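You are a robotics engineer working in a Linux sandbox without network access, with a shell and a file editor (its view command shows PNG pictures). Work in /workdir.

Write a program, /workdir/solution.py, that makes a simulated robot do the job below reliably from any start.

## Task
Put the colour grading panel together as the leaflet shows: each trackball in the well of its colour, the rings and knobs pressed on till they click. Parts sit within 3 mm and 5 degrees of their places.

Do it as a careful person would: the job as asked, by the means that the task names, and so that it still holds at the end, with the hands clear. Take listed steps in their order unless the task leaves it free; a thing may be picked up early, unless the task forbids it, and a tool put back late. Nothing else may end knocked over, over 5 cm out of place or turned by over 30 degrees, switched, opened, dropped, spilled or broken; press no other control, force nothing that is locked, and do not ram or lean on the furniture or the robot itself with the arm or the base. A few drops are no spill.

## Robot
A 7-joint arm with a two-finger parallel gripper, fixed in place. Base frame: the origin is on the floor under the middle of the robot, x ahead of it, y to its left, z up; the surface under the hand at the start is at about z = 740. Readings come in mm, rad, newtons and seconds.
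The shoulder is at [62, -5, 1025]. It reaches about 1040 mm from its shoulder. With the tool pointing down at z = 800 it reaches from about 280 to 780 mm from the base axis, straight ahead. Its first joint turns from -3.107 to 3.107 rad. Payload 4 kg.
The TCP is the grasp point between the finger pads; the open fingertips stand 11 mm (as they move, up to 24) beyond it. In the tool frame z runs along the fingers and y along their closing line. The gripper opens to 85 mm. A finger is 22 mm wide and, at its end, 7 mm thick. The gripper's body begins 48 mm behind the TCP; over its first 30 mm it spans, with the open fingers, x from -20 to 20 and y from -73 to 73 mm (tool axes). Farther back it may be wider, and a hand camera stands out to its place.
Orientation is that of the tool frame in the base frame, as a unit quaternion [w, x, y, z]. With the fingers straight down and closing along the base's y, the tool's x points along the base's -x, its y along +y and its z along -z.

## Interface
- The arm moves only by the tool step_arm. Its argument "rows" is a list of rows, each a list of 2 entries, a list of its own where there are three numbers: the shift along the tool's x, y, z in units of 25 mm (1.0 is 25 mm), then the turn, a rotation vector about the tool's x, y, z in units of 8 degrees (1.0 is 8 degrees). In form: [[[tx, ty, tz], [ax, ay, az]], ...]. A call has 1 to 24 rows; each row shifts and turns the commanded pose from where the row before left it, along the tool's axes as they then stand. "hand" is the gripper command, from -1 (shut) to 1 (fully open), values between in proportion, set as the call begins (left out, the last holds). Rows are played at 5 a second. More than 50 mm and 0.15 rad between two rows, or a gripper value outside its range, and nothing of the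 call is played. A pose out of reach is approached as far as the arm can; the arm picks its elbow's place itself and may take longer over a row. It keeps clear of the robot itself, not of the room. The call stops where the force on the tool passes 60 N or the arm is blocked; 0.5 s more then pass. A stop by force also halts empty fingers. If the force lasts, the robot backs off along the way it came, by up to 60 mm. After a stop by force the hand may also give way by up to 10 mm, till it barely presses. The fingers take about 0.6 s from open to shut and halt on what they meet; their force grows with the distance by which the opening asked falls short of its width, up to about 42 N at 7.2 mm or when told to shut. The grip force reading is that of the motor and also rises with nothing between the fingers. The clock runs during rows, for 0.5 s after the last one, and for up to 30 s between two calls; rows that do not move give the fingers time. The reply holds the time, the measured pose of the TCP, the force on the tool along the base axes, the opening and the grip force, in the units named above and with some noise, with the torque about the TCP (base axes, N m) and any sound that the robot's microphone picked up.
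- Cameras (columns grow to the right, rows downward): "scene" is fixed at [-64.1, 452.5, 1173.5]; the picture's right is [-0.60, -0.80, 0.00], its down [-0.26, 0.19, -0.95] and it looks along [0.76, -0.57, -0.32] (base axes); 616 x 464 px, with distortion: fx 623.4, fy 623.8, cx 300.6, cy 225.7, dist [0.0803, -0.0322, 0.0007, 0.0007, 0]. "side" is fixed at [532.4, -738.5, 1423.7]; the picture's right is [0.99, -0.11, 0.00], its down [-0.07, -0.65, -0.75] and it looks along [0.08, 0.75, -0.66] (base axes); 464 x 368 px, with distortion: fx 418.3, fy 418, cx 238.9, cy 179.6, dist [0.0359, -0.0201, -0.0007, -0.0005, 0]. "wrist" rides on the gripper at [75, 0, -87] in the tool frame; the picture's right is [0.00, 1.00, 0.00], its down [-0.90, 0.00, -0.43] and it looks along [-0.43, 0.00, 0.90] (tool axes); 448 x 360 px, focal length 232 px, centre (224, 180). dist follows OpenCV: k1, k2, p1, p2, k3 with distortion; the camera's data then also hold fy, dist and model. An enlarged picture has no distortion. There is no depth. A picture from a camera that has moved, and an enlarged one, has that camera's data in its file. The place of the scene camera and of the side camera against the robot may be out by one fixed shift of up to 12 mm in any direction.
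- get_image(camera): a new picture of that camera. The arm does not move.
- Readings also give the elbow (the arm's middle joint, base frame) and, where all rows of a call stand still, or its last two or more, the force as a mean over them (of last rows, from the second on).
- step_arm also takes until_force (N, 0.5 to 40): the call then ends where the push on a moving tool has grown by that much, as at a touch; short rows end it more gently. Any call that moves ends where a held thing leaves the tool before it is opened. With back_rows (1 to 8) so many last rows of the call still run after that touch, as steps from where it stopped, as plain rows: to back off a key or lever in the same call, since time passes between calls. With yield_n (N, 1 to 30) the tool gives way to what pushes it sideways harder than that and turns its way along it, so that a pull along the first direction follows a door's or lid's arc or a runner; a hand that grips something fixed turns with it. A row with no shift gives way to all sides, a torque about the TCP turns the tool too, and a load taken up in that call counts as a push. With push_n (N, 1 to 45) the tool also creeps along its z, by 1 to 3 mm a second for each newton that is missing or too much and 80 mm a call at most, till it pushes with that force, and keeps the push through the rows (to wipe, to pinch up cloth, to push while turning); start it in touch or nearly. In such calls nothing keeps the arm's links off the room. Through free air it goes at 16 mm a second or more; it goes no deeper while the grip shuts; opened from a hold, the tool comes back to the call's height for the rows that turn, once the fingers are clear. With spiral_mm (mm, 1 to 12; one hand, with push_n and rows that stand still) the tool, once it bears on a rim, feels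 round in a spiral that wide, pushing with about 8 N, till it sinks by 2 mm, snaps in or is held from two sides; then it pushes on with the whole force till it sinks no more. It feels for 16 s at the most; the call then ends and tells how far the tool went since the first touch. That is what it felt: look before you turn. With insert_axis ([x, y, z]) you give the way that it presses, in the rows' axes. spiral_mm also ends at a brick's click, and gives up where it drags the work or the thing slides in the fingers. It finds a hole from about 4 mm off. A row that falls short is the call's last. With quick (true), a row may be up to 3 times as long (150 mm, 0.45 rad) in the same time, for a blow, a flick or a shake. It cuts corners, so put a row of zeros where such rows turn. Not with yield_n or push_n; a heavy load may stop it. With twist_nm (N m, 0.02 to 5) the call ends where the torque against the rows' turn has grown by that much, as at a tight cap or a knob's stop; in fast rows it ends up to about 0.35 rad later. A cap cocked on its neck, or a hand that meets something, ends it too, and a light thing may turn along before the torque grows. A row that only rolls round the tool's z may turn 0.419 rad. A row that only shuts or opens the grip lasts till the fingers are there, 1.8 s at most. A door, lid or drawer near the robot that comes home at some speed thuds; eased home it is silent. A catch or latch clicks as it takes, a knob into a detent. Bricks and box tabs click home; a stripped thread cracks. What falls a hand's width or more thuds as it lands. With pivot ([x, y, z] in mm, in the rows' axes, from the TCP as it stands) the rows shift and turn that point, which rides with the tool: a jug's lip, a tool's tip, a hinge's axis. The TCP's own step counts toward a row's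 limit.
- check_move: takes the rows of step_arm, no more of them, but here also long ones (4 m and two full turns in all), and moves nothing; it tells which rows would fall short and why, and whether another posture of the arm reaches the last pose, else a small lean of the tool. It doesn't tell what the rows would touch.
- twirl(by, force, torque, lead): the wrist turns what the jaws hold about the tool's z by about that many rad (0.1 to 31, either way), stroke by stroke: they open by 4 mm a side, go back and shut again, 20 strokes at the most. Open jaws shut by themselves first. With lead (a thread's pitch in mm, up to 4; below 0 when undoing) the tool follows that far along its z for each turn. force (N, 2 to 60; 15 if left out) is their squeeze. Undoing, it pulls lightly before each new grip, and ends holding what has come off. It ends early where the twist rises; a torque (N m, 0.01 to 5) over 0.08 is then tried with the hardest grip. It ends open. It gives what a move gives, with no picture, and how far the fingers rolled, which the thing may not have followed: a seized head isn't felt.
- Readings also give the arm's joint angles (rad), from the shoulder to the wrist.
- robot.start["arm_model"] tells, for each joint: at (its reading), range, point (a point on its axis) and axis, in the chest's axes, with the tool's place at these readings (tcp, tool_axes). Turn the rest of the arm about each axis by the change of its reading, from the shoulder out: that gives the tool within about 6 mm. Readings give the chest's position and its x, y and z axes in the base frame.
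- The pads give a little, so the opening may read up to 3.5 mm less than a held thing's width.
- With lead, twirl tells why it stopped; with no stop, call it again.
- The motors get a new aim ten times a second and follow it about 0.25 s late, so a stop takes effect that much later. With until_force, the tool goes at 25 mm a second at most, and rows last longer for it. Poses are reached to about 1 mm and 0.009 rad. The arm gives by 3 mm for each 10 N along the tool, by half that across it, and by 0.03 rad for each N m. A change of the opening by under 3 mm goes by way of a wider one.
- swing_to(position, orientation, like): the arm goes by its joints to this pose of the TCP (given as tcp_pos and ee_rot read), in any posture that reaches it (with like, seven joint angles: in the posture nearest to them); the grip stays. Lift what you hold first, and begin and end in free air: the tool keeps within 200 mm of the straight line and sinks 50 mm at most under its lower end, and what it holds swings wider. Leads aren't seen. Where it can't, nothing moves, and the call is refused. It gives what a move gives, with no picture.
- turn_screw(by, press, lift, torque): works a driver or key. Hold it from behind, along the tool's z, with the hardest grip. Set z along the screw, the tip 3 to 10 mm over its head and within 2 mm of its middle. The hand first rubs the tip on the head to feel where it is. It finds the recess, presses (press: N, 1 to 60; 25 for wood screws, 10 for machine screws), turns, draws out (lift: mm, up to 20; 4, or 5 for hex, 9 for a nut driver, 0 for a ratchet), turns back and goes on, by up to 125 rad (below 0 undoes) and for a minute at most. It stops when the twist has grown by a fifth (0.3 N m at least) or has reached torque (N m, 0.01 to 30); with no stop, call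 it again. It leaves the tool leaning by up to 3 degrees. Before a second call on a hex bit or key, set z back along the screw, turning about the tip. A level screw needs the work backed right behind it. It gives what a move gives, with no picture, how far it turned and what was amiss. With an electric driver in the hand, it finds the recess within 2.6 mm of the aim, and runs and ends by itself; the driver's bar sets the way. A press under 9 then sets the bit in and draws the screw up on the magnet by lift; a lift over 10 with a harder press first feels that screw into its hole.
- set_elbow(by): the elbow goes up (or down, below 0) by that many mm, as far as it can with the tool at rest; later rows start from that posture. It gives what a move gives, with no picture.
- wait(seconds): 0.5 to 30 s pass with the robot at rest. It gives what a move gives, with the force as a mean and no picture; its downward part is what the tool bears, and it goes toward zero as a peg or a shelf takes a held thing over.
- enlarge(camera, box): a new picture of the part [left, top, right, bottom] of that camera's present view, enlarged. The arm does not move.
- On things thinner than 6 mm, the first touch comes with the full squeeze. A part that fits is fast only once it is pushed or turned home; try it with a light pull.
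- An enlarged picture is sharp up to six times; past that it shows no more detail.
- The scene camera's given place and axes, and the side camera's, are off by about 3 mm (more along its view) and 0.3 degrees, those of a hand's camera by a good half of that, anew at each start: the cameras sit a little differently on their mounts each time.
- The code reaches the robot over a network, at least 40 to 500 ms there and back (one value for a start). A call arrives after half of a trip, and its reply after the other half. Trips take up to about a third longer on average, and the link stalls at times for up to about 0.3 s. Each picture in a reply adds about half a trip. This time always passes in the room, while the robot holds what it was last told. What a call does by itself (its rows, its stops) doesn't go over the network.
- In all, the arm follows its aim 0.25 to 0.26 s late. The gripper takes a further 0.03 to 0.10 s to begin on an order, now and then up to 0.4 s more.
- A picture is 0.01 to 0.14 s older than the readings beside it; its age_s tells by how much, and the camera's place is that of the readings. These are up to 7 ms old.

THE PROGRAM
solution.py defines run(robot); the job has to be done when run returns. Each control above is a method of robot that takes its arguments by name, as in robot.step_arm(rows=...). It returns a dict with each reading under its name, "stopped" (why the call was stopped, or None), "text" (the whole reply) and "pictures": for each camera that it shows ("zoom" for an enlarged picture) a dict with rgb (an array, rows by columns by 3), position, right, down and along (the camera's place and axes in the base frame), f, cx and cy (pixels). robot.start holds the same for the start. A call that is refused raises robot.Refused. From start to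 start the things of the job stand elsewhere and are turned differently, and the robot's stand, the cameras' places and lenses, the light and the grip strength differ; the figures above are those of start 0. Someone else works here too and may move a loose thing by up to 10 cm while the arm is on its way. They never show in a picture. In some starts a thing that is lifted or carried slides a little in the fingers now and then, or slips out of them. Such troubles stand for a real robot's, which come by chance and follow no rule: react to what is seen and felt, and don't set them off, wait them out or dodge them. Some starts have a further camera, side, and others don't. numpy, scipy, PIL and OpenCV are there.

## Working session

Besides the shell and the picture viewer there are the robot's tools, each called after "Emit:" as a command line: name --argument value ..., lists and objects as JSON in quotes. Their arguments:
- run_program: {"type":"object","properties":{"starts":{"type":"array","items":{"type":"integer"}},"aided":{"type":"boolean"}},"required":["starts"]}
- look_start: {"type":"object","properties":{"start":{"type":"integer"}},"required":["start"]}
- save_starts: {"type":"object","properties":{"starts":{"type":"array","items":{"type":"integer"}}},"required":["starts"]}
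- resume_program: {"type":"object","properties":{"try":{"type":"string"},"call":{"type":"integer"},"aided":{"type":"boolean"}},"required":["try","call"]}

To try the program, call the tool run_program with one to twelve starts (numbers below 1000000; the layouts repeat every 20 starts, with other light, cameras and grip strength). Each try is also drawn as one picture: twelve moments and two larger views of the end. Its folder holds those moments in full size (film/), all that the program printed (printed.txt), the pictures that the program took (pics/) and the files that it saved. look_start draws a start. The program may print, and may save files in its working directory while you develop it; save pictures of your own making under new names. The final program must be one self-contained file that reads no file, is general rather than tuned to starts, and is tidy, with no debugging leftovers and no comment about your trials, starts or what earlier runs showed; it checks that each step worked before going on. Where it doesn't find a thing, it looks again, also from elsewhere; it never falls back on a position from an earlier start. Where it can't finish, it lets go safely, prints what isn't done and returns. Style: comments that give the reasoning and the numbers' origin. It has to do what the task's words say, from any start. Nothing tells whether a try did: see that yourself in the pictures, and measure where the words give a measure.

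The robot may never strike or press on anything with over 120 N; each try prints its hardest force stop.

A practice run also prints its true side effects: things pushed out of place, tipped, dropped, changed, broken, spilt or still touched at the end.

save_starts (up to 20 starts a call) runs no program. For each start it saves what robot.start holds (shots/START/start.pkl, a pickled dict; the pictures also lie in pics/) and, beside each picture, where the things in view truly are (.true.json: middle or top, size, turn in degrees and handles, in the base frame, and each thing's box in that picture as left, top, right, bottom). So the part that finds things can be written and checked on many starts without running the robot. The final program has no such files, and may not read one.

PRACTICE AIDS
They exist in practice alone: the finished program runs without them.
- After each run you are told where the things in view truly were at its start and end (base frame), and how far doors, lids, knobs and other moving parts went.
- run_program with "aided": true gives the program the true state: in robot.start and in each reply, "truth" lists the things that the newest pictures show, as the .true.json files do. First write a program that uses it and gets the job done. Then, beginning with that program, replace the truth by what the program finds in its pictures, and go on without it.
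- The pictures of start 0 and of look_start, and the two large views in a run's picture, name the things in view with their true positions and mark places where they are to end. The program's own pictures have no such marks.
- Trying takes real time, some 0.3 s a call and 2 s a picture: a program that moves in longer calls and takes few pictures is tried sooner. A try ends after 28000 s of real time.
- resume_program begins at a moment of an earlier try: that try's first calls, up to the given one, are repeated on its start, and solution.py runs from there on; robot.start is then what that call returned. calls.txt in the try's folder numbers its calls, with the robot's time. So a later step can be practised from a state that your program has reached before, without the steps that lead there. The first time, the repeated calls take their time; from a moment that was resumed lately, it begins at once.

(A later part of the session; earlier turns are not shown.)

```bash
cd /workdir && sed -n 420,830p solution.py
```

```text
# The kit's dimensions in mm, measured from pictures. The panel's frame has its origin in the middle
# of its top face, x from the wells toward the knob shafts and z up.
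PANEL = vec(80, 135)
BOARD_MIDDLE, BOARD = vec(-45, 0), vec(140, 300)
BOARD_Z, TABLE_Z = -28.0, -39.0
WELLS = [vec(-30, y, 0) for y in (85, 0, -85)]
SHAFTS = [vec(42, y, 0) for y in (105, 35, -35, -105)]
# What is printed on the face, each with its half size: a colour bar at each well, and a dividing line.
BAR_X, BAR = -74.5, vec(3.3, 22.2)
LINE_X, LINE = 13.5, vec(0.6, 125)
COLLAR_TOP, SHAFT_TOP = 4.5, 12.0
# The table's rough height in the base frame, from the robot's description. The survey measures the true one.
TABLE_GUESS = 740.0


def rectangle(middle, half, pitch):
    """Points along the sides of a level rectangle, clear of its corners, and their outward normals."""
    points, outward = [], []
    for i, side in itertools.product((0, 1), (-1, 1)):
        normal, along = side * np.eye(3)[i], np.eye(3)[1 - i]
        for t in np.linspace(-0.85, 0.85, int(2 * half[1 - i] / pitch)):
            points.append(vec(*middle, 0) + half[i] * normal + t * half[1 - i] * along)
            outward.append(normal)
    return np.array(points), np.array(outward)


PANEL_EDGES = [("colour", 0, *rectangle((0, 0), PANEL, 4)), ("grey", -1, *rectangle((LINE_X, 0), LINE, 4))] + [
    ("vivid", -1, *rectangle((BAR_X, well[1]), BAR, 2)) for well in WELLS]


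@dataclass
class Panel:
    """Where the panel stands. It is loose, so `first` keeps the pose that the board's layout goes by."""
    origin: np.ndarray
    yaw: float
    first: "Panel" = None

    @property
    def board(self):
        return self.first or self

    @property
    def board_middle(self):
        return self.board.world(vec(*BOARD_MIDDLE, BOARD_Z))

    @cached_property
    def axes(self):
        return about_z(self.yaw)

    def world(self, local):
        return self.origin + local @ self.axes.T

    def local(self, world):
        return (world - self.origin) @ self.axes

    def moved(self, by):
        return Panel(self.origin + by[:3], self.yaw + by[3], self.first)

    def outline(self):
        return [Stroke(image, sign, self.world(points), outward @ self.axes.T,
                       np.cross(UP, outward) @ self.axes.T, np.ones(len(points), bool))
                for image, sign, points, outward in PANEL_EDGES]

    def colours(self, pictures):
        """Each well's colour, read from the bar in front of it."""
        tints = np.zeros((3, 3))
        for picture, (i, well) in itertools.product(pictures, enumerate(WELLS)):
            pixels = picture.project(self.world(vec(BAR_X, well[1], 0) + np.outer(np.arange(-18, 19), [0, 1, 0])))
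            tints[i] += [picture.sample(picture.images[name], pixels) @ picture.shows(pixels) for name in COLOURS]
        order = max(itertools.permutations(range(3)), key=lambda order: tints[range(3), order].sum())
        return [COLOURS[i] for i in order]


def spot_panel(picture):
    """Search a picture from above for the dark face with its three colour bars, at every yaw."""
    cell, height = 3.0, TABLE_GUESS - TABLE_Z
    ahead = picture.axes[:, 2]
    grid = level_grid(picture.eye + ahead * (height - picture.eye[2]) / ahead[2], 540, cell)
    vivid, shown = picture.flatten("vivid", grid)
    thin = np.ones((5, 5), np.uint8)
    stripes = np.minimum(cv2.morphologyEx(vivid, cv2.MORPH_TOPHAT, thin) / 0.3, 1) * shown
    light = picture.flatten("grey", grid)[0]
    best = (-np.inf, None)
    for yaw in range(0, 360, 3):
        x, y, _ = np.moveaxis(level_grid(vec(0, 0, 0), 174, cell) @ about_z(yaw), -1, 0)
        bars = (np.abs(x - BAR_X) < 4) & (np.abs(np.abs(np.abs(y) - 42.5) - 42.5) < BAR[1])
        gaps = (np.abs(x - BAR_X) < 4) & (np.abs(np.abs(y) - 42.5) < 12)
        beyond = np.maximum(np.abs(x) - PANEL[0], np.abs(y) - PANEL[1])
        inner, outer = (beyond < 0) & (beyond > -12), (beyond > 0) & (beyond < 12)
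        colour, step = (cv2.filter2D(image, -1, np.float32(plus / plus.sum() - minus / minus.sum()))
                        for image, plus, minus in ((stripes, bars, gaps), (light, outer, inner)))
        # Both cues must be there: other things are striped, and other things are dark.
        score = np.minimum(colour, 2 * step) + 0.3 * (colour + step)
        at = np.unravel_index(np.argmax(score), score.shape)
        if score[at] > best[0]:
            best = (score[at], Panel(grid[at], yaw))
    return best


def track(panel, picture, doubt):
    """Refit the panel's pose, known to about `doubt` mm. Returns it and the share of its edges found."""
    (near, near_support), (far, far_support) = (
        refine([picture], lambda x, _: panel.moved(x).outline(), vec(mm, mm, 1e-3 if panel.first else mm, mm / 4),
               np.geomspace(max(mm * picture.scale(panel.origin), 1.5), 1.5, 5)) for mm in (1, doubt))
    # In the hand's shadow a wide search can take the panel's foot for its top edge, so it has to halve the misses.
    if 1 - far_support < (1 - near_support) / 2:
        return panel.moved(far), far_support
    return panel.moved(near), near_support


def calibrate(panel, pictures):
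    """Fit the panel's pose and the hand camera's mounting error together to views from all sides."""
    def outline(x, picture):
        picture.adjust(x[4:])
        return panel.moved(x).outline()

    # The mount is said to be out by about 2 mm and 0.2 degrees; 5 mm and 0.01 rad leave room for that.
    x, support = refine(pictures, outline, vec(20, 20, 20, 5, 5, 5, 5, 0.01, 0.01, 0.01), (10, 6, 3, 2, 1.5))
    return panel.moved(x), x[4:], support


# ---------------------------------------------------------------- the parts

# Radius and half height, measured from pictures like the panel's dimensions.
SIZE = {"ball": (18.0, 18.0), "ring": (29.0, 6.75), "knob": (10.2, 8.5)}
RING_BORE = 17.1
# The height of a part's middle over the panel once it is home, and how far above that it first
# meets its collar or shaft. A ball is let go that far up, with the fingertips on the collar.
HOME = {"ball": 5.0, "ring": 7.0, "knob": 11.5}
MEETS = {"ball": 11.5, "ring": 4.3, "knob": 9.0}
SEATS = {"ball": WELLS, "ring": WELLS, "knob": SHAFTS}
SPOKES = spokes(40)


@dataclass(eq=False)
class Part:
    """A ball, ring or knob: its middle and its axis, which points to the face that ends on top.

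    While a search runs, pos and axis hold many poses at once.
    """
    kind: str
    pos: np.ndarray
    axis: np.ndarray = field(default_factory=UP.copy)
    colour: str = ""
    support: float = 0.0
    failures: int = 0
    studied: bool = False

    @property
    def name(self):
        return f"{self.colour} {self.kind}".strip()

    @property
    def width(self):
        return 2 * SIZE[self.kind][0]

    @property
    def tilt(self):
        return angle(self.axis, UP)

    @property
    def depth(self):
        """How far its lowest point lies under its middle."""
        radius, half = SIZE[self.kind]
        return radius if self.kind == "ball" else half * abs(self.axis[2]) + radius * np.hypot(*self.axis[:2])

    def moved(self, x, ways=np.eye(3)):
        """Shifted by x[:3] along the rows of `ways` and tipped by x[3:] radians."""
        leaning = turn(x[..., 3:] @ np.eye(3)[:2]) @ UP
        return replace(self, pos=self.pos + x[..., :3] @ ways, axis=leaning @ tilt_to(self.axis).T)

    def lifted(self, height):
        return replace(self, pos=self.pos + height * UP)

    def stood(self, spot, axis):
        """Put down on the surface at `spot`, with this axis."""
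        turned = replace(self, pos=spot, axis=axis)
        return turned.lifted(turned.depth)

    def settled(self):
        """Let go on a level surface: it falls onto the face or the side that is lowest."""
        lying = self.kind == "knob" and abs(self.axis[2]) < 0.7
        return self.stood(self.pos - self.depth * UP, unit(self.axis * ([1, 1, 0] if lying else UP)))

    def carried(self, pos, axes):
        """From the tool's frame into the base frame."""
        return replace(self, pos=pos + axes @ self.pos, axis=axes @ self.axis)

    def gap(self, points):
        """The distance of points from its surface, taking it as a solid ball or drum."""
        radius, half = SIZE[self.kind]
        if self.kind == "ball":
            return length(points - self.pos) - radius
        height = (points - self.pos) @ self.axis
        return corner(length(points - self.pos - height[..., None] * self.axis) - radius, np.abs(height) - half)

    def skin(self):
        """Points over its surface, with the top edge chamfered."""
        radius, half = SIZE[self.kind]
        if self.kind == "ball":
            circles = [(radius * np.cos(t), radius * np.sin(t)) for t in np.linspace(-1.4, 1.4, 9)]
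        else:
            circles = [(radius, -half), (radius, 2.0), (0.91 * radius, half), (0.7 * radius, 0.85 * half)]
        return self.pos + np.vstack([r * SPOKES + h * UP for r, h in circles]) @ tilt_to(self.axis).T

    def outline(self, eye):
        """The edges that a camera at `eye` sees of it; each circle is a measured (radius, height)."""
        pos = self.pos[..., None, :]
        if self.kind == "ball":
            back, radius = unit(eye - pos), SIZE["ball"][0]
            radial = SPOKES @ np.swapaxes(tilt_to(back[..., 0, :]), -1, -2)
            sine = radius / np.linalg.norm(eye - pos, axis=-1, keepdims=True)
            points = pos + radius * (sine * back + np.sqrt(1 - sine ** 2) * radial)
            return [Stroke("colour", 0, points, radial, np.cross(back, radial), np.ones(points.shape[:-1], bool))]

        axis = self.axis[..., None, :]
        radial = SPOKES @ np.swapaxes(tilt_to(self.axis), -1, -2)
        along = np.cross(axis, radial)

        def circle(radius, height):
            """Its points, and how squarely the wall and the top face there are turned to the camera."""
            points = pos + radius * radial + height * axis
            back = unit(eye - points)
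            return points, dot(radial, back), dot(axis, back)

        if self.kind == "ring":
            (bore, _, top), (rim, _, _), (band, wall, _), (foot, _, _) = (
                circle(*edge) for edge in ((RING_BORE, 5.3), (26.5, 6.6), (28.8, 2.3), (28.8, -6.2)))
            return [Stroke("colour", 0, points, radial, along, seen)
                    for points, seen in ((bore, top > 0), (rim, top > 0), (band, wall + 0.5 * top > 0.1),
                                         (foot, wall > 0.15))]

        # Of the black body only the silhouette shows: an edge of which just one face is seen.
        # The bore shows as a black hole, but where light falls into it, by its chamfered mouth.
        hole = np.where(axis[..., 2:] < -0.7, 4.3, 3.2)
        (cap, _, top), (shoulder, wall, _), (foot, low_wall, base), (bore, _, _) = (
            circle(*edge) for edge in ((7.85, 8.6), (10.0, 7.3), (10.4, -8.5), (hole, -8.5)))
        back = eye - pos - dot(eye - pos, axis)[..., None] * axis
        sine = np.minimum(10.2 / np.linalg.norm(back, axis=-1, keepdims=True), 1)
        sides, heights = np.repeat([[-1], [1]], 8, 0), np.tile(np.linspace(-7, 6, 8), 2)[:, None]
        flank = sine * unit(back) + sides * np.sqrt(1 - sine ** 2) * np.cross(axis, unit(back))
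        steep = np.broadcast_to(sine[..., 0] < 0.3, flank.shape[:-1])
        return [Stroke("grey", -1, cap, radial, along, top > 0.2),
                Stroke("grey", 1, bore, radial, along, base < -0.3),
                Stroke("grey", 1, shoulder, radial + axis, along, (top > 0) != (wall > 0)),
                Stroke("grey", 1, foot, radial - axis, along, (base < 0) != (low_wall > 0)),
                Stroke("grey", 1, pos + 10.2 * flank + heights * axis, flank, axis + 0 * flank, steep)]


def search(picture, part, spread, seed=0):
    """A cross-entropy search for the pose that the picture agrees with best.

    `spread` gives the doubt in mm across and along the view, and in radians of tilt.
    """
    ray = unit(part.pos - picture.eye)
    ways = tilt_to(ray).T
    random = np.random.default_rng(seed)
    scale = vec(*spread)[[0, 0, 1, 2, 2]]
    mean, cover = np.zeros(5), np.eye(5)
    coarse = float(np.clip(np.round(0.5 * spread[0] * picture.scale(part.pos)), 2, 4))
    for blur in (coarse, coarse, coarse, 1.5, 1.5, 1.5):
        tries = random.multivariate_normal(mean, cover, 200)
        score = picture.agreement(part.moved(tries * scale, ways).outline(picture.eye), blur)
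        best = tries[np.argsort(-score)[:16]]
        mean, cover = best.mean(0), 0.8 * np.cov(best.T) + 0.2 * cover
    return replace(part.moved(best[0] * scale, ways), support=score.max())


def sharpen(pictures, part, spread):
    """The pose fitted to the edges themselves; `spread` is the doubt along x, y, z and in tilt."""
    x, support = refine(pictures, lambda x, picture: part.moved(x).outline(picture.eye),
                        vec(*spread, spread[-1]), (4, 2.5, 1.5), max(1, 0.35 * pictures[0].scale(part.pos)))
    return replace(part.moved(x), support=support)


def propped(ring, panel):
    """The poses in which a ring here would lean from the board's edge or the panel's down to what is below."""
    radius, half = SIZE["ring"]
    overhangs = np.linspace(0, radius, 30)
    for base, middle, size, low, high in ((panel.board, BOARD_MIDDLE, BOARD, TABLE_Z, BOARD_Z),
                                          (panel, 0, PANEL, BOARD_Z, 0)):
        away = base.local(ring.pos)[:2] - middle
        i = np.argmax(np.abs(away) - size)
        tilts = np.arcsin((high - low) / (radius + overhangs))
        beyond, offsets = abs(away[i]) - size[i], overhangs * np.cos(tilts) + half * np.sin(tilts)
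        if offsets[0] - 4 < beyond < offsets[-1] + 4:
            tilt = np.interp(beyond, offsets, tilts)
            pose = replace(ring, axis=np.cos(tilt) * UP + np.sin(tilt) * np.sign(away[i]) * base.axes[:, i])
            yield replace(pose, pos=vec(*ring.pos[:2], panel.origin[2] + low + pose.depth))


def rested(pictures, part, panel):
    """One view tells distance and tilt poorly: refit the part in each way that it could rest there.

    That is on the table, the board or the panel, in or on a seat, or leaning from an edge.
    """
    ray, radius = part.pos - pictures[0].eye, SIZE[part.kind][0]

    def at(height, pose):
        return replace(pose, pos=part.pos + ray * (panel.origin[2] + height - part.pos[2]) / ray[2])

    def refit(pose, odds=0.0):
        fitted = sharpen(pictures, pose, (3, 3, 1e-3, 1e-5))
        return replace(fitted, support=fitted.support + odds)

    flat = replace(part, axis=part.settled().axis)
    poses = [flat] + [part] * int(part.kind != "ball" and angle(part.axis, flat.axis) > 6)
    for pose, level in itertools.product(poses, (TABLE_Z, BOARD_Z, 0.0)):
        tilted, pose = pose is part, at(level + pose.depth, pose)
        off_board = (np.abs(panel.board.local(pose.pos)[:2] - BOARD_MIDDLE) - BOARD).max()
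        off_panel = (np.abs(panel.local(pose.pos)[:2]) - PANEL).max()
        # What lies flat beside the board or the panel keeps most of its radius away from the edge.
        beside = -10 if tilted else 0.7 * radius
        if {TABLE_Z: off_board > beside, BOARD_Z: off_board < 3 and off_panel > beside, 0.0: off_panel < 3}[level]:
            # A tilt needs something to lean on. A ring is wide enough to find that fairly often.
            yield refit(pose, -tilted * (0.1 if part.kind == "ring" else 0.2))
    for seat, height in itertools.product(SEATS[part.kind], (0, MEETS[part.kind])[:1 if part.kind == "ball" else 2]):
        pose = at(HOME[part.kind] + height, replace(part, axis=UP))
        if length((panel.local(pose.pos) - seat)[:2]) < 4:
            yield refit(pose, 0.1 * (part.kind == "ball"))
    for first in propped(part, panel) if part.kind == "ring" else []:
        for pose in propped(refit(at(first.pos[2] - panel.origin[2], first)), panel):
            yield refit(pose)


def likeness(picture, part):
    """How well a picture agrees with the part. An upright knob's cap is enough, as its body may be lost in the dark."""
    strokes = part.outline(picture.eye)
    cap = picture.agreement(strokes[:1], 1.5) - 0.15 if part.kind == "knob" and part.tilt < 10 else -1
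    return max(picture.agreement(strokes, 1.5), cap)


def locate(pictures, guess, panel, doubt):
    """Measure a loose part that lies within about `doubt` mm of `guess` in the first picture."""
    axes = [guess.axis, UP]
    if guess.kind == "knob":
        axes += [-UP, *spokes(8)]
    elif guess.kind == "ring":
        axes += 2 * [pose.axis for pose in propped(guess, panel)]
        if (np.abs(panel.local(guess.pos)[:2]) < PANEL + 10).all():
            # On the panel it may lean any way, on a ball, a collar or a shaft.
            axes += [*unit(UP + 0.4 * spokes(6))]
    tried = [search(pictures[0], replace(guess, axis=axis), (doubt, 5, 0.1), seed) for seed, axis in enumerate(axes)]
    fitted = []
    for part in sorted(tried, key=lambda part: -part.support)[:4]:
        part = sharpen(pictures, part, (5, 5, 5, 0.3))
        # A pose that rests on nothing known needs a close view, and a sharper rim than a glossy ball's.
        close = pictures[0].scale(part.pos) > 2.5 and part.kind != "ball"
        fitted += [replace(part, support=part.support - (0.35 if close else 1)), *rested(pictures, part, panel)]
    for part in fitted:
        part.support = (part.support + np.mean([likeness(picture, part) for picture in pictures])) / 2
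    return max(fitted, key=lambda part: part.support)


def coloured(picture, part):
    """Whether a ball's colour fills its outline and ends there, as a cloth's would not. Other parts pass."""
    if not part.colour:
        return True
    across = SPOKES @ tilt_to(unit(picture.eye - part.pos)).T
    inside, outside = (picture.sample(picture.images[part.colour], picture.project(part.pos + radius * across))
                       for radius in (9, 25))
    return np.median(inside) > 0.2 and np.mean(outside > 0.5 * np.median(inside)) < 0.22


def disc(inner, outer):
    """A filter that takes the mean over a ring, for a grid of 1 mm."""
    radius = np.linalg.norm(level_grid(vec(0, 0, 0), 32, 1), axis=-1)
    inside = (radius >= inner) & (radius <= outer)
    return np.float32(inside / inside.sum())


def hints(picture, kind, colour, height):
    """Places at this height where simple filters on the flattened picture suggest such a part."""
    rays = unit(np.array([picture.axes @ vec(u - picture.data["cx"], v - picture.data["cy"], picture.data["f"])
                          for u, v in itertools.product((0, picture.size[0]), (0, picture.size[1]))]))
    corners = (picture.eye + rays * (picture.eye[2] - height) / np.maximum(-rays[:, 2:], 0.5))[:, :2]
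    grid = level_grid(vec(*(corners.min(0) + corners.max(0)) / 2, height), np.ptp(corners, axis=0).max() // 2, 1)
    flat, shown = picture.flatten({"ball": colour, "ring": "colour", "knob": "grey"}[kind], grid)
    x, y, _ = np.moveaxis(unit(level_grid(vec(0, 0, 0), 32, 1)), -1, 0)

    # Each filter scores 1 at best. A step of 0.4 in log colour, half as bright again, counts in full.
    def mean(image, weights):
        return cv2.filter2D(np.float32(image * shown), -1, np.float32(weights))

    def best(score, floor, most):
        return [Part(kind, grid[at], colour=colour, support=score[at]) for at in peaks(score * shown, floor, 21, most)]

    if kind == "ball":
        return best(mean(np.clip(flat / 0.4, 0, 1), disc(0, 15) - disc(23, 30)), 0.5, 8)
    if kind == "ring":
        # Edges that run round a common middle, at the bore's radius and at the rim's.
        _, _, cos2, sin2 = np.moveaxis(directions(flat, 1.2, FAINT["colour"]), -1, 0)
        bore, rim = (mean(cos2, band * (y * y - x * x)) + mean(sin2, band * 2 * x * y)
                     for band in (disc(15.5, 18.5), disc(25.5, 30)))
        return best(1.3 * np.sqrt(np.maximum(bore, 0) * np.maximum(rim, 0)), 0.5, 8)
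    # Something small and dark, with the picture getting lighter all round it.
    dips = cv2.morphologyEx(flat, cv2.MORPH_BLACKHAT, np.uint8(disc(0, 16) > 0))
    dark = mean(np.minimum(dips / 0.4, 1), disc(8, 10.5))
    gy, gx, _, _ = np.moveaxis(directions(flat, 1.0, FAINT["grey"]), -1, 0)
    body, cap = (mean(gx, band * x) + mean(gy, band * y) for band in (disc(10, 13), -disc(7.5, 9.5)))
    # On the dark panel only the bright cap of an upright knob stands out. It lies 7 mm over the grid.
    caps = [replace(hint, pos=hint.pos + 7 * (picture.eye - hint.pos) / (picture.eye[2] - height) - SIZE[kind][1] * UP)
            for hint in best(cap, 0.9, 8)]
    return best(np.sqrt(np.maximum(body, 0) * np.maximum(dark, 0)), 0.5, 8) + caps


# The support from which a fit counts as that part. Wells, print and the robot's base reach less.
CONVINCING = {"ball": 0.35, "ring": 0.56, "knob": 0.68}


def recognise(pictures, panel, kind, colour, most, others, level=BOARD_Z):
```

```bash
cd /workdir && sed -n 830,1230p solution.py
```

```text
def recognise(pictures, panel, kind, colour, most, others, level=BOARD_Z):
    """Up to `most` such parts in these pictures, on the panel (level 0) or round it, besides `others`."""
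    candidates = [(hint, picture) for picture in pictures
                  for hint in hints(picture, kind, colour, panel.origin[2] + level + 10)
                  if (np.abs(panel.local(hint.pos)[:2]) < PANEL).all() == (level == 0)]
    # A ring may lie round a ball or a knob; otherwise no two parts share a spot.
    others = [part for part in others if kind != "ring" or part.kind == "ring"]
    found, tried = [], []
    for hint, picture in sorted(candidates, key=lambda candidate: -candidate[0].support):
        if sum(part.support > CONVINCING[kind] + 0.1 for part in found) == most or len(tried) == most + 6:
            break
        if any(length((hint.pos - part.pos)[:2]) < (8 if part in tried else 17) for part in others + found + tried):
            continue
        tried.append(hint)
        views = [picture] + [other for other in pictures if other is not picture
                             and other.shows(other.project(hint.skin())).all()]
        part = locate(views[:3], hint, panel, 3.5)
        new = all(length(part.pos - other.pos) > 12 for other in others + found)
        if new and part.support > CONVINCING[kind] and coloured(picture, part):
            found.append(part)
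    return sorted(found, key=lambda part: -part.support)[:most]


# ---------------------------------------------------------------- room for the hand

# The board's fittings in the panel's frame: two handles of 7 mm rod, and three low wooden ball rests.
HANDLE_Y, HANDLE_HALF, HANDLE_Z, ROD = 288.0, 40.0, -2.3, 3.5
RESTS = [vec(x, 205, BOARD_Z) for x in (-120, -45, 30)]
# The leaflet stands behind the board and leans back. Its foot is not measured, so the hand keeps out
# of the wedge that begins a little behind the board as far as the job allows.
LEAFLET_X, LEAFLET_LEAN = 120.0, 0.45
# Seated balls, 23 mm over the panel, are the tallest things to pass.
OVERHEAD = 33.0


def gripper_boxes(opening):
    """Both fingers' tip, pad and linkage, and the body: opposite corners in the tool's frame, and a grid pitch."""
    gap, tip = opening / 2, tip_reach(opening)
    finger = (11, 7, tip - 10, tip, 3.7), (11, 13, tip - 37, tip - 10, 7), (19, 30, -48, tip - 37, 13)
    return [(vec(-wide, side * gap, back), vec(wide, side * (gap + thick), front), pitch) for side in (-1, 1)
            for wide, thick, back, front, pitch in finger] + [(vec(-20, -73, -78), vec(20, 73, -48), 20)]


@lru_cache(None)
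def hand_points(opening):
    """Points over the gripper, the wrist behind it and the camera."""
    boxes = gripper_boxes(opening) + [(vec(-42, -45, -260), vec(42, 45, -78), 30),
                                      (vec(55, -46, -110), vec(95, 46, -72), 20)]
    return np.array([point for low, high, pitch in boxes for point in itertools.product(
        *(np.linspace(a, b, 1 + int(np.ceil(abs(b - a) / pitch))) for a, b in zip(low, high)))])


class Room:
    """The panel, the board and the parts on them, as things to keep clear of."""

    def __init__(self, panel, parts):
        self.panel, self.board, self.parts = panel, panel.board, parts

    def handle_gap(self, points):
        x, y, z = np.moveaxis(self.board.local(points), -1, 0)
        along, across, over = np.abs(x - BOARD_MIDDLE[0]) - HANDLE_HALF, np.abs(y) - HANDLE_Y, z - HANDLE_Z
        return np.hypot(corner(along, over), across) - ROD

    def gap(self, points):
        """Each point's distance from the nearest thing. Height counts double, as it is known better."""
        gaps = np.full(points.shape[:-1], 30.0)
        low = points[..., 2] < self.panel.origin[2] + OVERHEAD
        near = points[low]
        on_board, on_panel = self.board.local(near)[:, :2], self.panel.local(near)[:, :2]
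        z = near[:, 2] - self.panel.origin[2]
        rest, well, shaft = (np.min([length(xy - place[:2]) for place in places], 0)
                             for xy, places in ((on_board, RESTS), (on_panel, WELLS), (on_panel, SHAFTS)))
        # Upright solids, each as the level distance from its wall and the height of its top.
        solids = [(corner(*(np.abs(on_board - BOARD_MIDDLE) - BOARD).T), BOARD_Z),
                  (corner(*(np.abs(on_panel) - PANEL).T), 0), (np.abs(rest - 15.5) - 2.3, BOARD_Z + 4),
                  (well - 21.5, COLLAR_TOP), (shaft - 7, 3), (shaft - 3, SHAFT_TOP)]
        gaps[low] = np.min([2 * (z - TABLE_Z), self.handle_gap(near), *(part.gap(near) for part in self.parts),
                            *(corner(out, 2 * (z - top)) for out, top in solids)], 0)
        return gaps

    def in_leaflet(self, points):
        x, _, z = np.moveaxis(self.board.local(points), -1, 0)
        return np.maximum(x - LEAFLET_X - LEAFLET_LEAN * (z - TABLE_Z), 0)

    def threaded(self, part):
        """Whether a handle's post goes through this ring. The handles are closed, so it cannot come off."""
        feet = self.board.world(np.array([[BOARD_MIDDLE[0] + x * HANDLE_HALF, y * HANDLE_Y, 0]
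                                          for x, y in itertools.product((-1, 1), repeat=2)]))
        return part.kind == "ring" and length((feet - part.pos)[:, :2]).min() < RING_BORE

    def way_out(self, part):
        """The level slide that takes a part from under a handle, so that it can be lifted."""
        skin, heights = part.skin(), np.outer(np.arange(0, 40, 3), UP)[:, None]
        if self.handle_gap(skin + heights).min() > 2.5:
            return np.zeros(3)

        def cost(slide):
            scrape = self.gap(skin + UP + np.outer(np.arange(3, length(slide) + 1, 3), unit(slide))[:, None]).min()
            lift = self.handle_gap(skin + slide + heights).min()
            return 0.05 * length(slide) + 2 * max(5 - lift, 0) + 2 * max(2 - scrape, 0)

        return min((reach * way for reach in range(6, 60, 3) for way in spokes(12) @ self.board.axes.T), key=cost)

    def free_spots(self, near):
        """Places on the board with room to set a part down and grip it anew, the best first."""
        spots = self.board.world(level_grid(vec(*BOARD_MIDDLE, BOARD_Z), 270, 18).reshape(-1, 3))
        spots = spots[(np.abs(self.board.local(spots)[:, :2] - BOARD_MIDDLE) < BOARD - 38).all(1)]
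        around = np.vstack([radius * spokes(24) for radius in (0, 12, 24, 36, 48, 60)]) + 3 * UP
        blocked = self.gap(spots[:, None] + around) < 3
        score = np.where(blocked, length(around), 70).min(1) - 0.04 * length(spots - near)
        chosen = []
        for spot in spots[np.argsort(-score)][:40]:
            if all(length(spot - other) > 70 for other in chosen):
                chosen.append(spot)
        return chosen[:3]


# ---------------------------------------------------------------- grips

# Costs are in one unit throughout: 1 stands for a quarter of the hold lost, or for only 4 mm of room.
# Under 5 a move is sound; from 25 on it is not made.
# `held` is the part in the tool's frame; `slack` is the room left at each side of it when open.
Grip = namedtuple("Grip", "cost held slack")
Stance = namedtuple("Stance", "cost pos axes")
IMPOSSIBLE = Stance(np.inf, None, None)


def grips(kind, leans):
    """Ways to hold a part across its diameter, the surest first."""
    tip = tip_reach(2 * SIZE[kind][0])
    # The pads meet a drum along a line: the knurled band of a ring, the whole wall of a knob.
    # How much of that line lies well inside the pads tells how sure the grip is.
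    wall, wanted = {"ball": ((0, 0), 0), "ring": ((-6.2, 2.3), 4.3), "knob": ((-8.5, 7.3), 10.5)}[kind]
    # How far the fingertips may reach past the part's middle, at most: they must stay off what it lies on.
    depths = {"ball": (8.5, 6), "ring": (3.75, 2.5, 1.25, 0), "knob": (7, 5, 3.5, 2, 0.5)}[kind]
    found = []
    for lean, aside, depth, slack in itertools.product(leans, (0, -3, 3, -6, 6), depths, (7, 4)):
        held = Part(kind, vec(aside, 0, tip - depth), attitude(0, lean).T @ UP)
        line = held.pos + np.outer(np.linspace(*wall, 30), held.axis)
        inside = np.minimum(11 - np.abs(line[:, 0]), tip - line[:, 2])
        if kind == "ball":
            hold = inside.min() / max(depths)
        else:
            hold = min(np.ptp(wall) * np.clip((inside - 0.5) / 2.5, 0, 1).mean() / wanted, 1)
        if hold > 0.45:
            found.append(Grip(4 * (1 - hold) + 0.02 * min(abs(lean), 40) + 0.05 * abs(aside) + 0.2 * (7 - slack),
                              held, slack))
    return sorted(found, key=lambda grip: grip.cost)


def stance(arm, room, grip, goal, slide=None, budget=np.inf):
    """The best tool pose that has the held part at `goal`. Parts are round, so any spin will do.

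    With a `slide` (see way_out) the pose is for picking the part up, without one for putting it down.
    """
    spins = about_z(np.arange(0, 360, 10))
    level = np.cross(UP, goal.axis) if 1 < goal.tilt < 179 else room.panel.axes[:, 1]
    axes = frame(goal.axis, level) @ spins @ frame(grip.held.axis, vec(0, 1, 0)).T
    if slide is None:
        slide = np.zeros(3)
        if 1 < goal.tilt < 50:
            # A part that is to drop onto its base may lean any way: the one that keeps the hand steepest.
            axes = spins @ axes[np.argmin(axes[:, 2, 2])]
    pos = goal.pos - axes @ grip.held.pos
    over = pos + slide + UP * max(room.panel.origin[2] + OVERHEAD + goal.depth - goal.pos[2], 0)
    ease = np.minimum(arm.ease(pos, axes), arm.ease(over, axes))
    swivel = np.abs(wrap(yaw_of(axes) - arm.bearing(goal.pos)))
    # Swivelled by more than 110 degrees, the camera would come round toward the arm.
    strain = 2.5 * np.maximum(0.7 - ease, 0) + 0.004 * swivel + 0.08 * np.maximum(swivel - 110, 0)
    cost = np.where(ease > 0.05, strain, np.inf)

    shut, opened = hand_points(goal.width), hand_points(goal.width + 2 * grip.slack)
    # The hand needs room when shut, when open on its way down or up, and along the slide.
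    paths = [(shut, np.zeros(3))] + [(opened, height * UP) for height in (0, 6, 13, 22)]
    if slide.any():
        paths += [(shut, share * slide) for share in (0.3, 0.6, 1)] + [(shut, slide + up * UP) for up in (9, 20)]
    gap = np.full(len(pos), np.inf)
    for points, offset in paths:
        live = np.flatnonzero(cost + crowding(gap) < budget)
        if not live.size:
            return IMPOSSIBLE
        hand = pos[live, None] + offset + points @ np.swapaxes(axes[live], 1, 2)
        gap[live] = np.minimum(gap[live], room.gap(hand).min(1))
        if points is shut and not offset.any():
            cost[live] += 0.05 * room.in_leaflet(hand).max(1)
    cost = cost + crowding(gap)
    best = np.argmin(cost)
    return Stance(cost[best], pos[best], axes[best]) if cost[best] < budget else IMPOSSIBLE


def crowding(gap):
    """The cost of little room. The tool's place is good to about 1.5 mm; 6 mm is ample."""
    return np.where(gap > 1, 0.25 * np.maximum(6 - gap, 0) ** 2, np.inf)


Plan = namedtuple("Plan", "cost grip pick slide goal")


def plan_move(arm, room, part, goals, leans):
    """The cheapest grip that serves both to pick the part up and to put it at one of the goals."""
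    slide = room.way_out(part)
    best = Plan(25.0, None, None, None, None)
    for grip in grips(part.kind, leans):
        if grip.cost >= best.cost:
            break
        pick = stance(arm, room, grip, part, slide, best.cost - grip.cost)
        for extra, goal in goals if np.isfinite(pick.cost) else []:
            so_far = grip.cost + pick.cost + extra
            cost = so_far + stance(arm, room, grip._replace(slack=4), goal, budget=best.cost - so_far).cost
            if cost < best.cost:
                best = Plan(cost, grip, pick, slide, goal)
    return best


def plan_righting(arm, room, knob):
    """A knob let go within 50 degrees of upright falls onto its base; 35 degrees leaves a fair margin."""
    upright = [(0.2 * i + 0.03 * tilt, knob.stood(spot, tipped(tilt, 0)))
               for i, spot in enumerate(room.free_spots(knob.pos)) for tilt in (0, 20, 35)]
    return plan_move(arm, room, knob, upright, (45, -45, 55, -55, 65, -65, 80, -80, 90, -90))


def plan_laying(arm, room, knob):
    """Lay a knob on its side in easy reach, pointing such that it can be stood up at the next go.

    One that stands on its cap need only be turned to 110 degrees; it falls the rest of the way.
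    """
    handy = arm.shoulder + 500 * tipped(90, arm.bearing(knob.pos))
    goals = [(0.004 * abs(swivel), knob.stood(spot, tipped(np.clip(knob.tilt, 90, 110), arm.bearing(spot) + swivel)))
             for spot in room.free_spots(vec(*handy[:2], knob.pos[2])) for swivel in (0, 45, -45, 90, -90, 135, -135)]
    while True:
        plan = plan_move(arm, room, knob, goals, (90, -90, 110, -110, 135, -135, 150, -150, 160, 170))
        if not plan.grip or plan_righting(arm, room, plan.goal.settled()).cost < 10:
            return plan
        goals = [(extra, goal) for extra, goal in goals if goal is not plan.goal]


def plan_for(arm, room, part, place):
    """Take the part straight to its place if that is sound; else to a spot where it lies better."""
    if part.tilt > 50:
        righted = plan_righting(arm, room, part)
        return righted if righted.cost < 10 else min(righted, plan_laying(arm, room, part), key=lambda plan: plan.cost)
    leans = (0, 10, -10, 20, -20, 30, 40)
    direct = plan_move(arm, room, part, [(0, place)], leans[:6])
    if direct.cost < 5:
        return direct
    aside = [(0.2 * i, part.stood(spot, UP)) for i, spot in enumerate(room.free_spots(part.pos))]
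    staged = plan_move(arm, room, part, aside, leans)
    return direct if direct.grip and direct.cost < staged.cost + 3 else staged


# ---------------------------------------------------------------- looking

class Eye:
    """The hand camera: where to put it, and what to enlarge."""

    def __init__(self, robot, arm):
        self.arm = arm
        self.fix, self.offset = np.zeros(6), np.zeros(3)
        self.first = Picture(robot.start["pictures"]["wrist"], self.fix)
        self.place = arm.axes.T @ (self.first.eye - arm.pos)
        self.axes = arm.axes.T @ self.first.axes

    def align(self, pictures, poses):
        """Take out the level offset between the camera's given places and the tool's.

        The camera is rigid on the hand, so what does not turn with the tool is a fault of the readings.
        """
        terms = np.vstack([np.hstack([axes, np.eye(3)[:, :2]]) for _, axes in poses])
        given = np.concatenate([picture.data["position"] - pos for picture, (pos, _) in zip(pictures, poses)])
        offset = vec(*np.linalg.lstsq(terms, given, rcond=None)[0][3:], 0)
        self.offset = self.offset + offset
        for picture in pictures:
            picture.data["position"] = picture.data["position"] - offset

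    def pose(self, point, distance, yaw, lean):
        """A tool pose in easy reach, near this yaw and lean, that has `point` in view past the fingers."""
        # The camera looks 0.44 rad inward, at the fingers; along a ray at 0.2 rad the view is free.
        ray = vec(-np.sin(0.2), 0, np.cos(0.2))
        poses = [(point - axes @ (distance * ray + self.place), axes, abs(dy) / 2 + abs(other - lean))
                 for dy in (0, -25, 25) for other in range(-30, 46, 5) for axes in [attitude(yaw + dy, other)]]
        return max(poses, key=lambda pose: 100 * min(self.arm.ease(*pose[:2]), 0.7) - pose[2])[:2]

    def slants(self, part, distance):
        """The two pairs of swivel and lean that, as far as the arm allows, show most of the part's two ends."""
        def facing(slant):
            pos, axes = self.pose(part.pos, distance, self.arm.bearing(part.pos) + slant[0], slant[1])
            return dot(unit(pos + axes @ self.place - part.pos), part.axis)

        # Either lean puts the line of sight about 30 degrees off the vertical.
        slants = sorted(itertools.product((-70, -35, 0, 35, 70), (-20, 40)), key=facing)
        return slants[0], slants[-1]

    def picture(self, point, half):
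        """An enlarged picture that shows at least `half` mm round `point`."""
        arm, data, size = self.arm, self.first.data, self.first.size
        seen = (point - arm.pos - arm.axes @ self.place) @ arm.axes @ self.axes
        depth = max(seen[2], 1)
        # The enlargement is sharp up to six times, so the box spans a sixth of the picture at least.
        box = np.round(size / 2 * np.clip(2 * half * data["f"] / depth / size[1], 1 / 6, 1))
        middle = np.round(np.clip(data["f"] * seen[:2] / depth + [data["cx"], data["cy"]], box, size - box))
        reply = arm.call("enlarge", camera="wrist", box=[int(v) for v in (*(middle - box), *(middle + box))])
        zoom = reply["pictures"]["zoom"]
        picture = Picture({**zoom, "position": zoom["position"] - self.offset}, self.fix)
        picture.hide([arm.pos + np.array(list(itertools.product(*zip(low, high)))) @ arm.axes.T
                      for low, high, _ in gripper_boxes(arm.opening + 1)])
        return picture


# ---------------------------------------------------------------- the job

# Speeds in mm per row. A ball that slips out keeps its speed and rolls on, so loads go slowly.
FREE, LOADED, ROLLING, CLOSE = 40, 24, 12, 9


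class Job:
    def __init__(self, robot):
        self.arm = Arm(robot)
        self.eye = Eye(robot, self.arm)
        self.panel = None
        self.held = None
        # Where the parts belong, those of these places that are filled, and the parts seen lying about.
        self.places, self.fitted, self.loose = [], [], []

    def room(self, *without):
        """The obstacles, leaving out what lies at these parts: the part itself, or the ball inside a ring."""
        return Room(self.panel, [part for part in self.loose + self.fitted
                                 if all(length(part.pos - other.pos) > 15 for other in without)])

    def load(self):
        """The held part in the base frame."""
        return self.held.carried(self.arm.pos, self.arm.axes)

    # ------------------------------------------------------------ moving about

    def raised(self, pos, axes):
        """This pose, lifted if need be till the hand and its load pass over everything."""
        points = np.vstack([hand_points(20), self.held.skin()]) if self.held else hand_points(20)
        return vec(*pos[:2], max(pos[2], self.panel.origin[2] + OVERHEAD - (points @ axes[2]).min())), axes

    def detour(self, start, end):
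        """A pose to pass through where the straight way would leave the arm's reach."""
        arm, room = self.arm, self.room()

        def ease(*poses):
            return min(arm.ease(*arm.way(a, b, FREE)).min() for a, b in zip(poses, poses[1:]))

        def merit(via):
            pos, axes = via
            return (min(ease(start, via, end), 0.3) - 0.001 * length(pos - middle)
                    - 0.1 * room.in_leaflet(pos + hand_points(20) @ axes.T).max())

        if ease(start, end) > min(arm.ease(*start), arm.ease(*end), 0.05) - 0.05:
            return []
        middle = (start[0] + end[0]) / 2
        outward = unit((middle - arm.shoulder) * [1, 1, 0])
        attitudes = [attitude(yaw_of(axes), lean) for _, axes in (start, end) for lean in (0, 25)] + [start[1], end[1]]
        return [max((self.raised(middle + out * outward + up * UP, axes)
                     for out in (0, -70, 70, 140) for up in (0, 70) for axes in attitudes), key=merit)]

    def travel(self, pos, axes, opening=None):
        """Up, across and down to a pose in free air."""
        arm = self.arm
        speed = FREE if not self.held else ROLLING if self.held.kind == "ball" else LOADED
        start, end = self.raised(arm.aim, arm.aim_axes), self.raised(pos, axes)
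        legs = [(*start, 2 * CLOSE)] if start[0][2] > arm.aim[2] + 1 else []
        legs += [(*pose, speed) for pose in (*self.detour(start, end), end)]
        legs += [(pos, axes, CLOSE)] if end[0][2] > pos[2] + 1 else []
        arrived = arm.follow(*legs, rest=1, opening=opening)
        if not arrived and not arm.reply["stopped"]:
            # The posture has run into a joint's limit. A swing may sag by 50 mm, so it goes that much higher.
            arm.shift(55 * UP, speed)
            arm.swing(end[0] + 55 * UP, axes)
            arrived = arm.follow((pos, axes, CLOSE), rest=1, opening=opening)
        self.check_hold()
        if not arrived:
            raise Trouble(f"the arm did not get there ({arm.reply['stopped'] or 'out of reach'})")

    def rise(self):
        """Straight up into free air."""
        self.arm.follow((*self.raised(self.arm.aim, self.arm.aim_axes), CLOSE), rest=1)

    def check_hold(self):
        """The pads give by 3.5 mm at most, so fingers that are 6 mm too close together are empty."""
        arm = self.arm
        if self.held and (arm.opening < self.held.width - 6 or "left the tool" in arm.reply["text"]):
            lost, self.held = self.load(), None
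            self.search_near(lost)
            raise Trouble(f"the {lost.name} slipped out")

    def view(self, point, distance, half, swivel=0, lean=10):
        """A picture of `half` mm round a point, from this distance, with the fingers opened out of the way."""
        self.travel(*self.raised(*self.eye.pose(point, distance, self.arm.bearing(point) + swivel, lean)), opening=85)
        return self.eye.picture(point, half)

    # ------------------------------------------------------------ finding things

    def find_panel(self):
        """Look down on the table from high up, at one bearing after another, till the panel shows."""
        arm, first = self.arm, self.panel and self.panel.first
        ahead = arm.bearing(first.origin) if first else 0.5 * arm.bearing(arm.pos)
        for bearing, reach in itertools.product(ahead + vec(0, 40, -40, 80, -80), (540, 400)):
```

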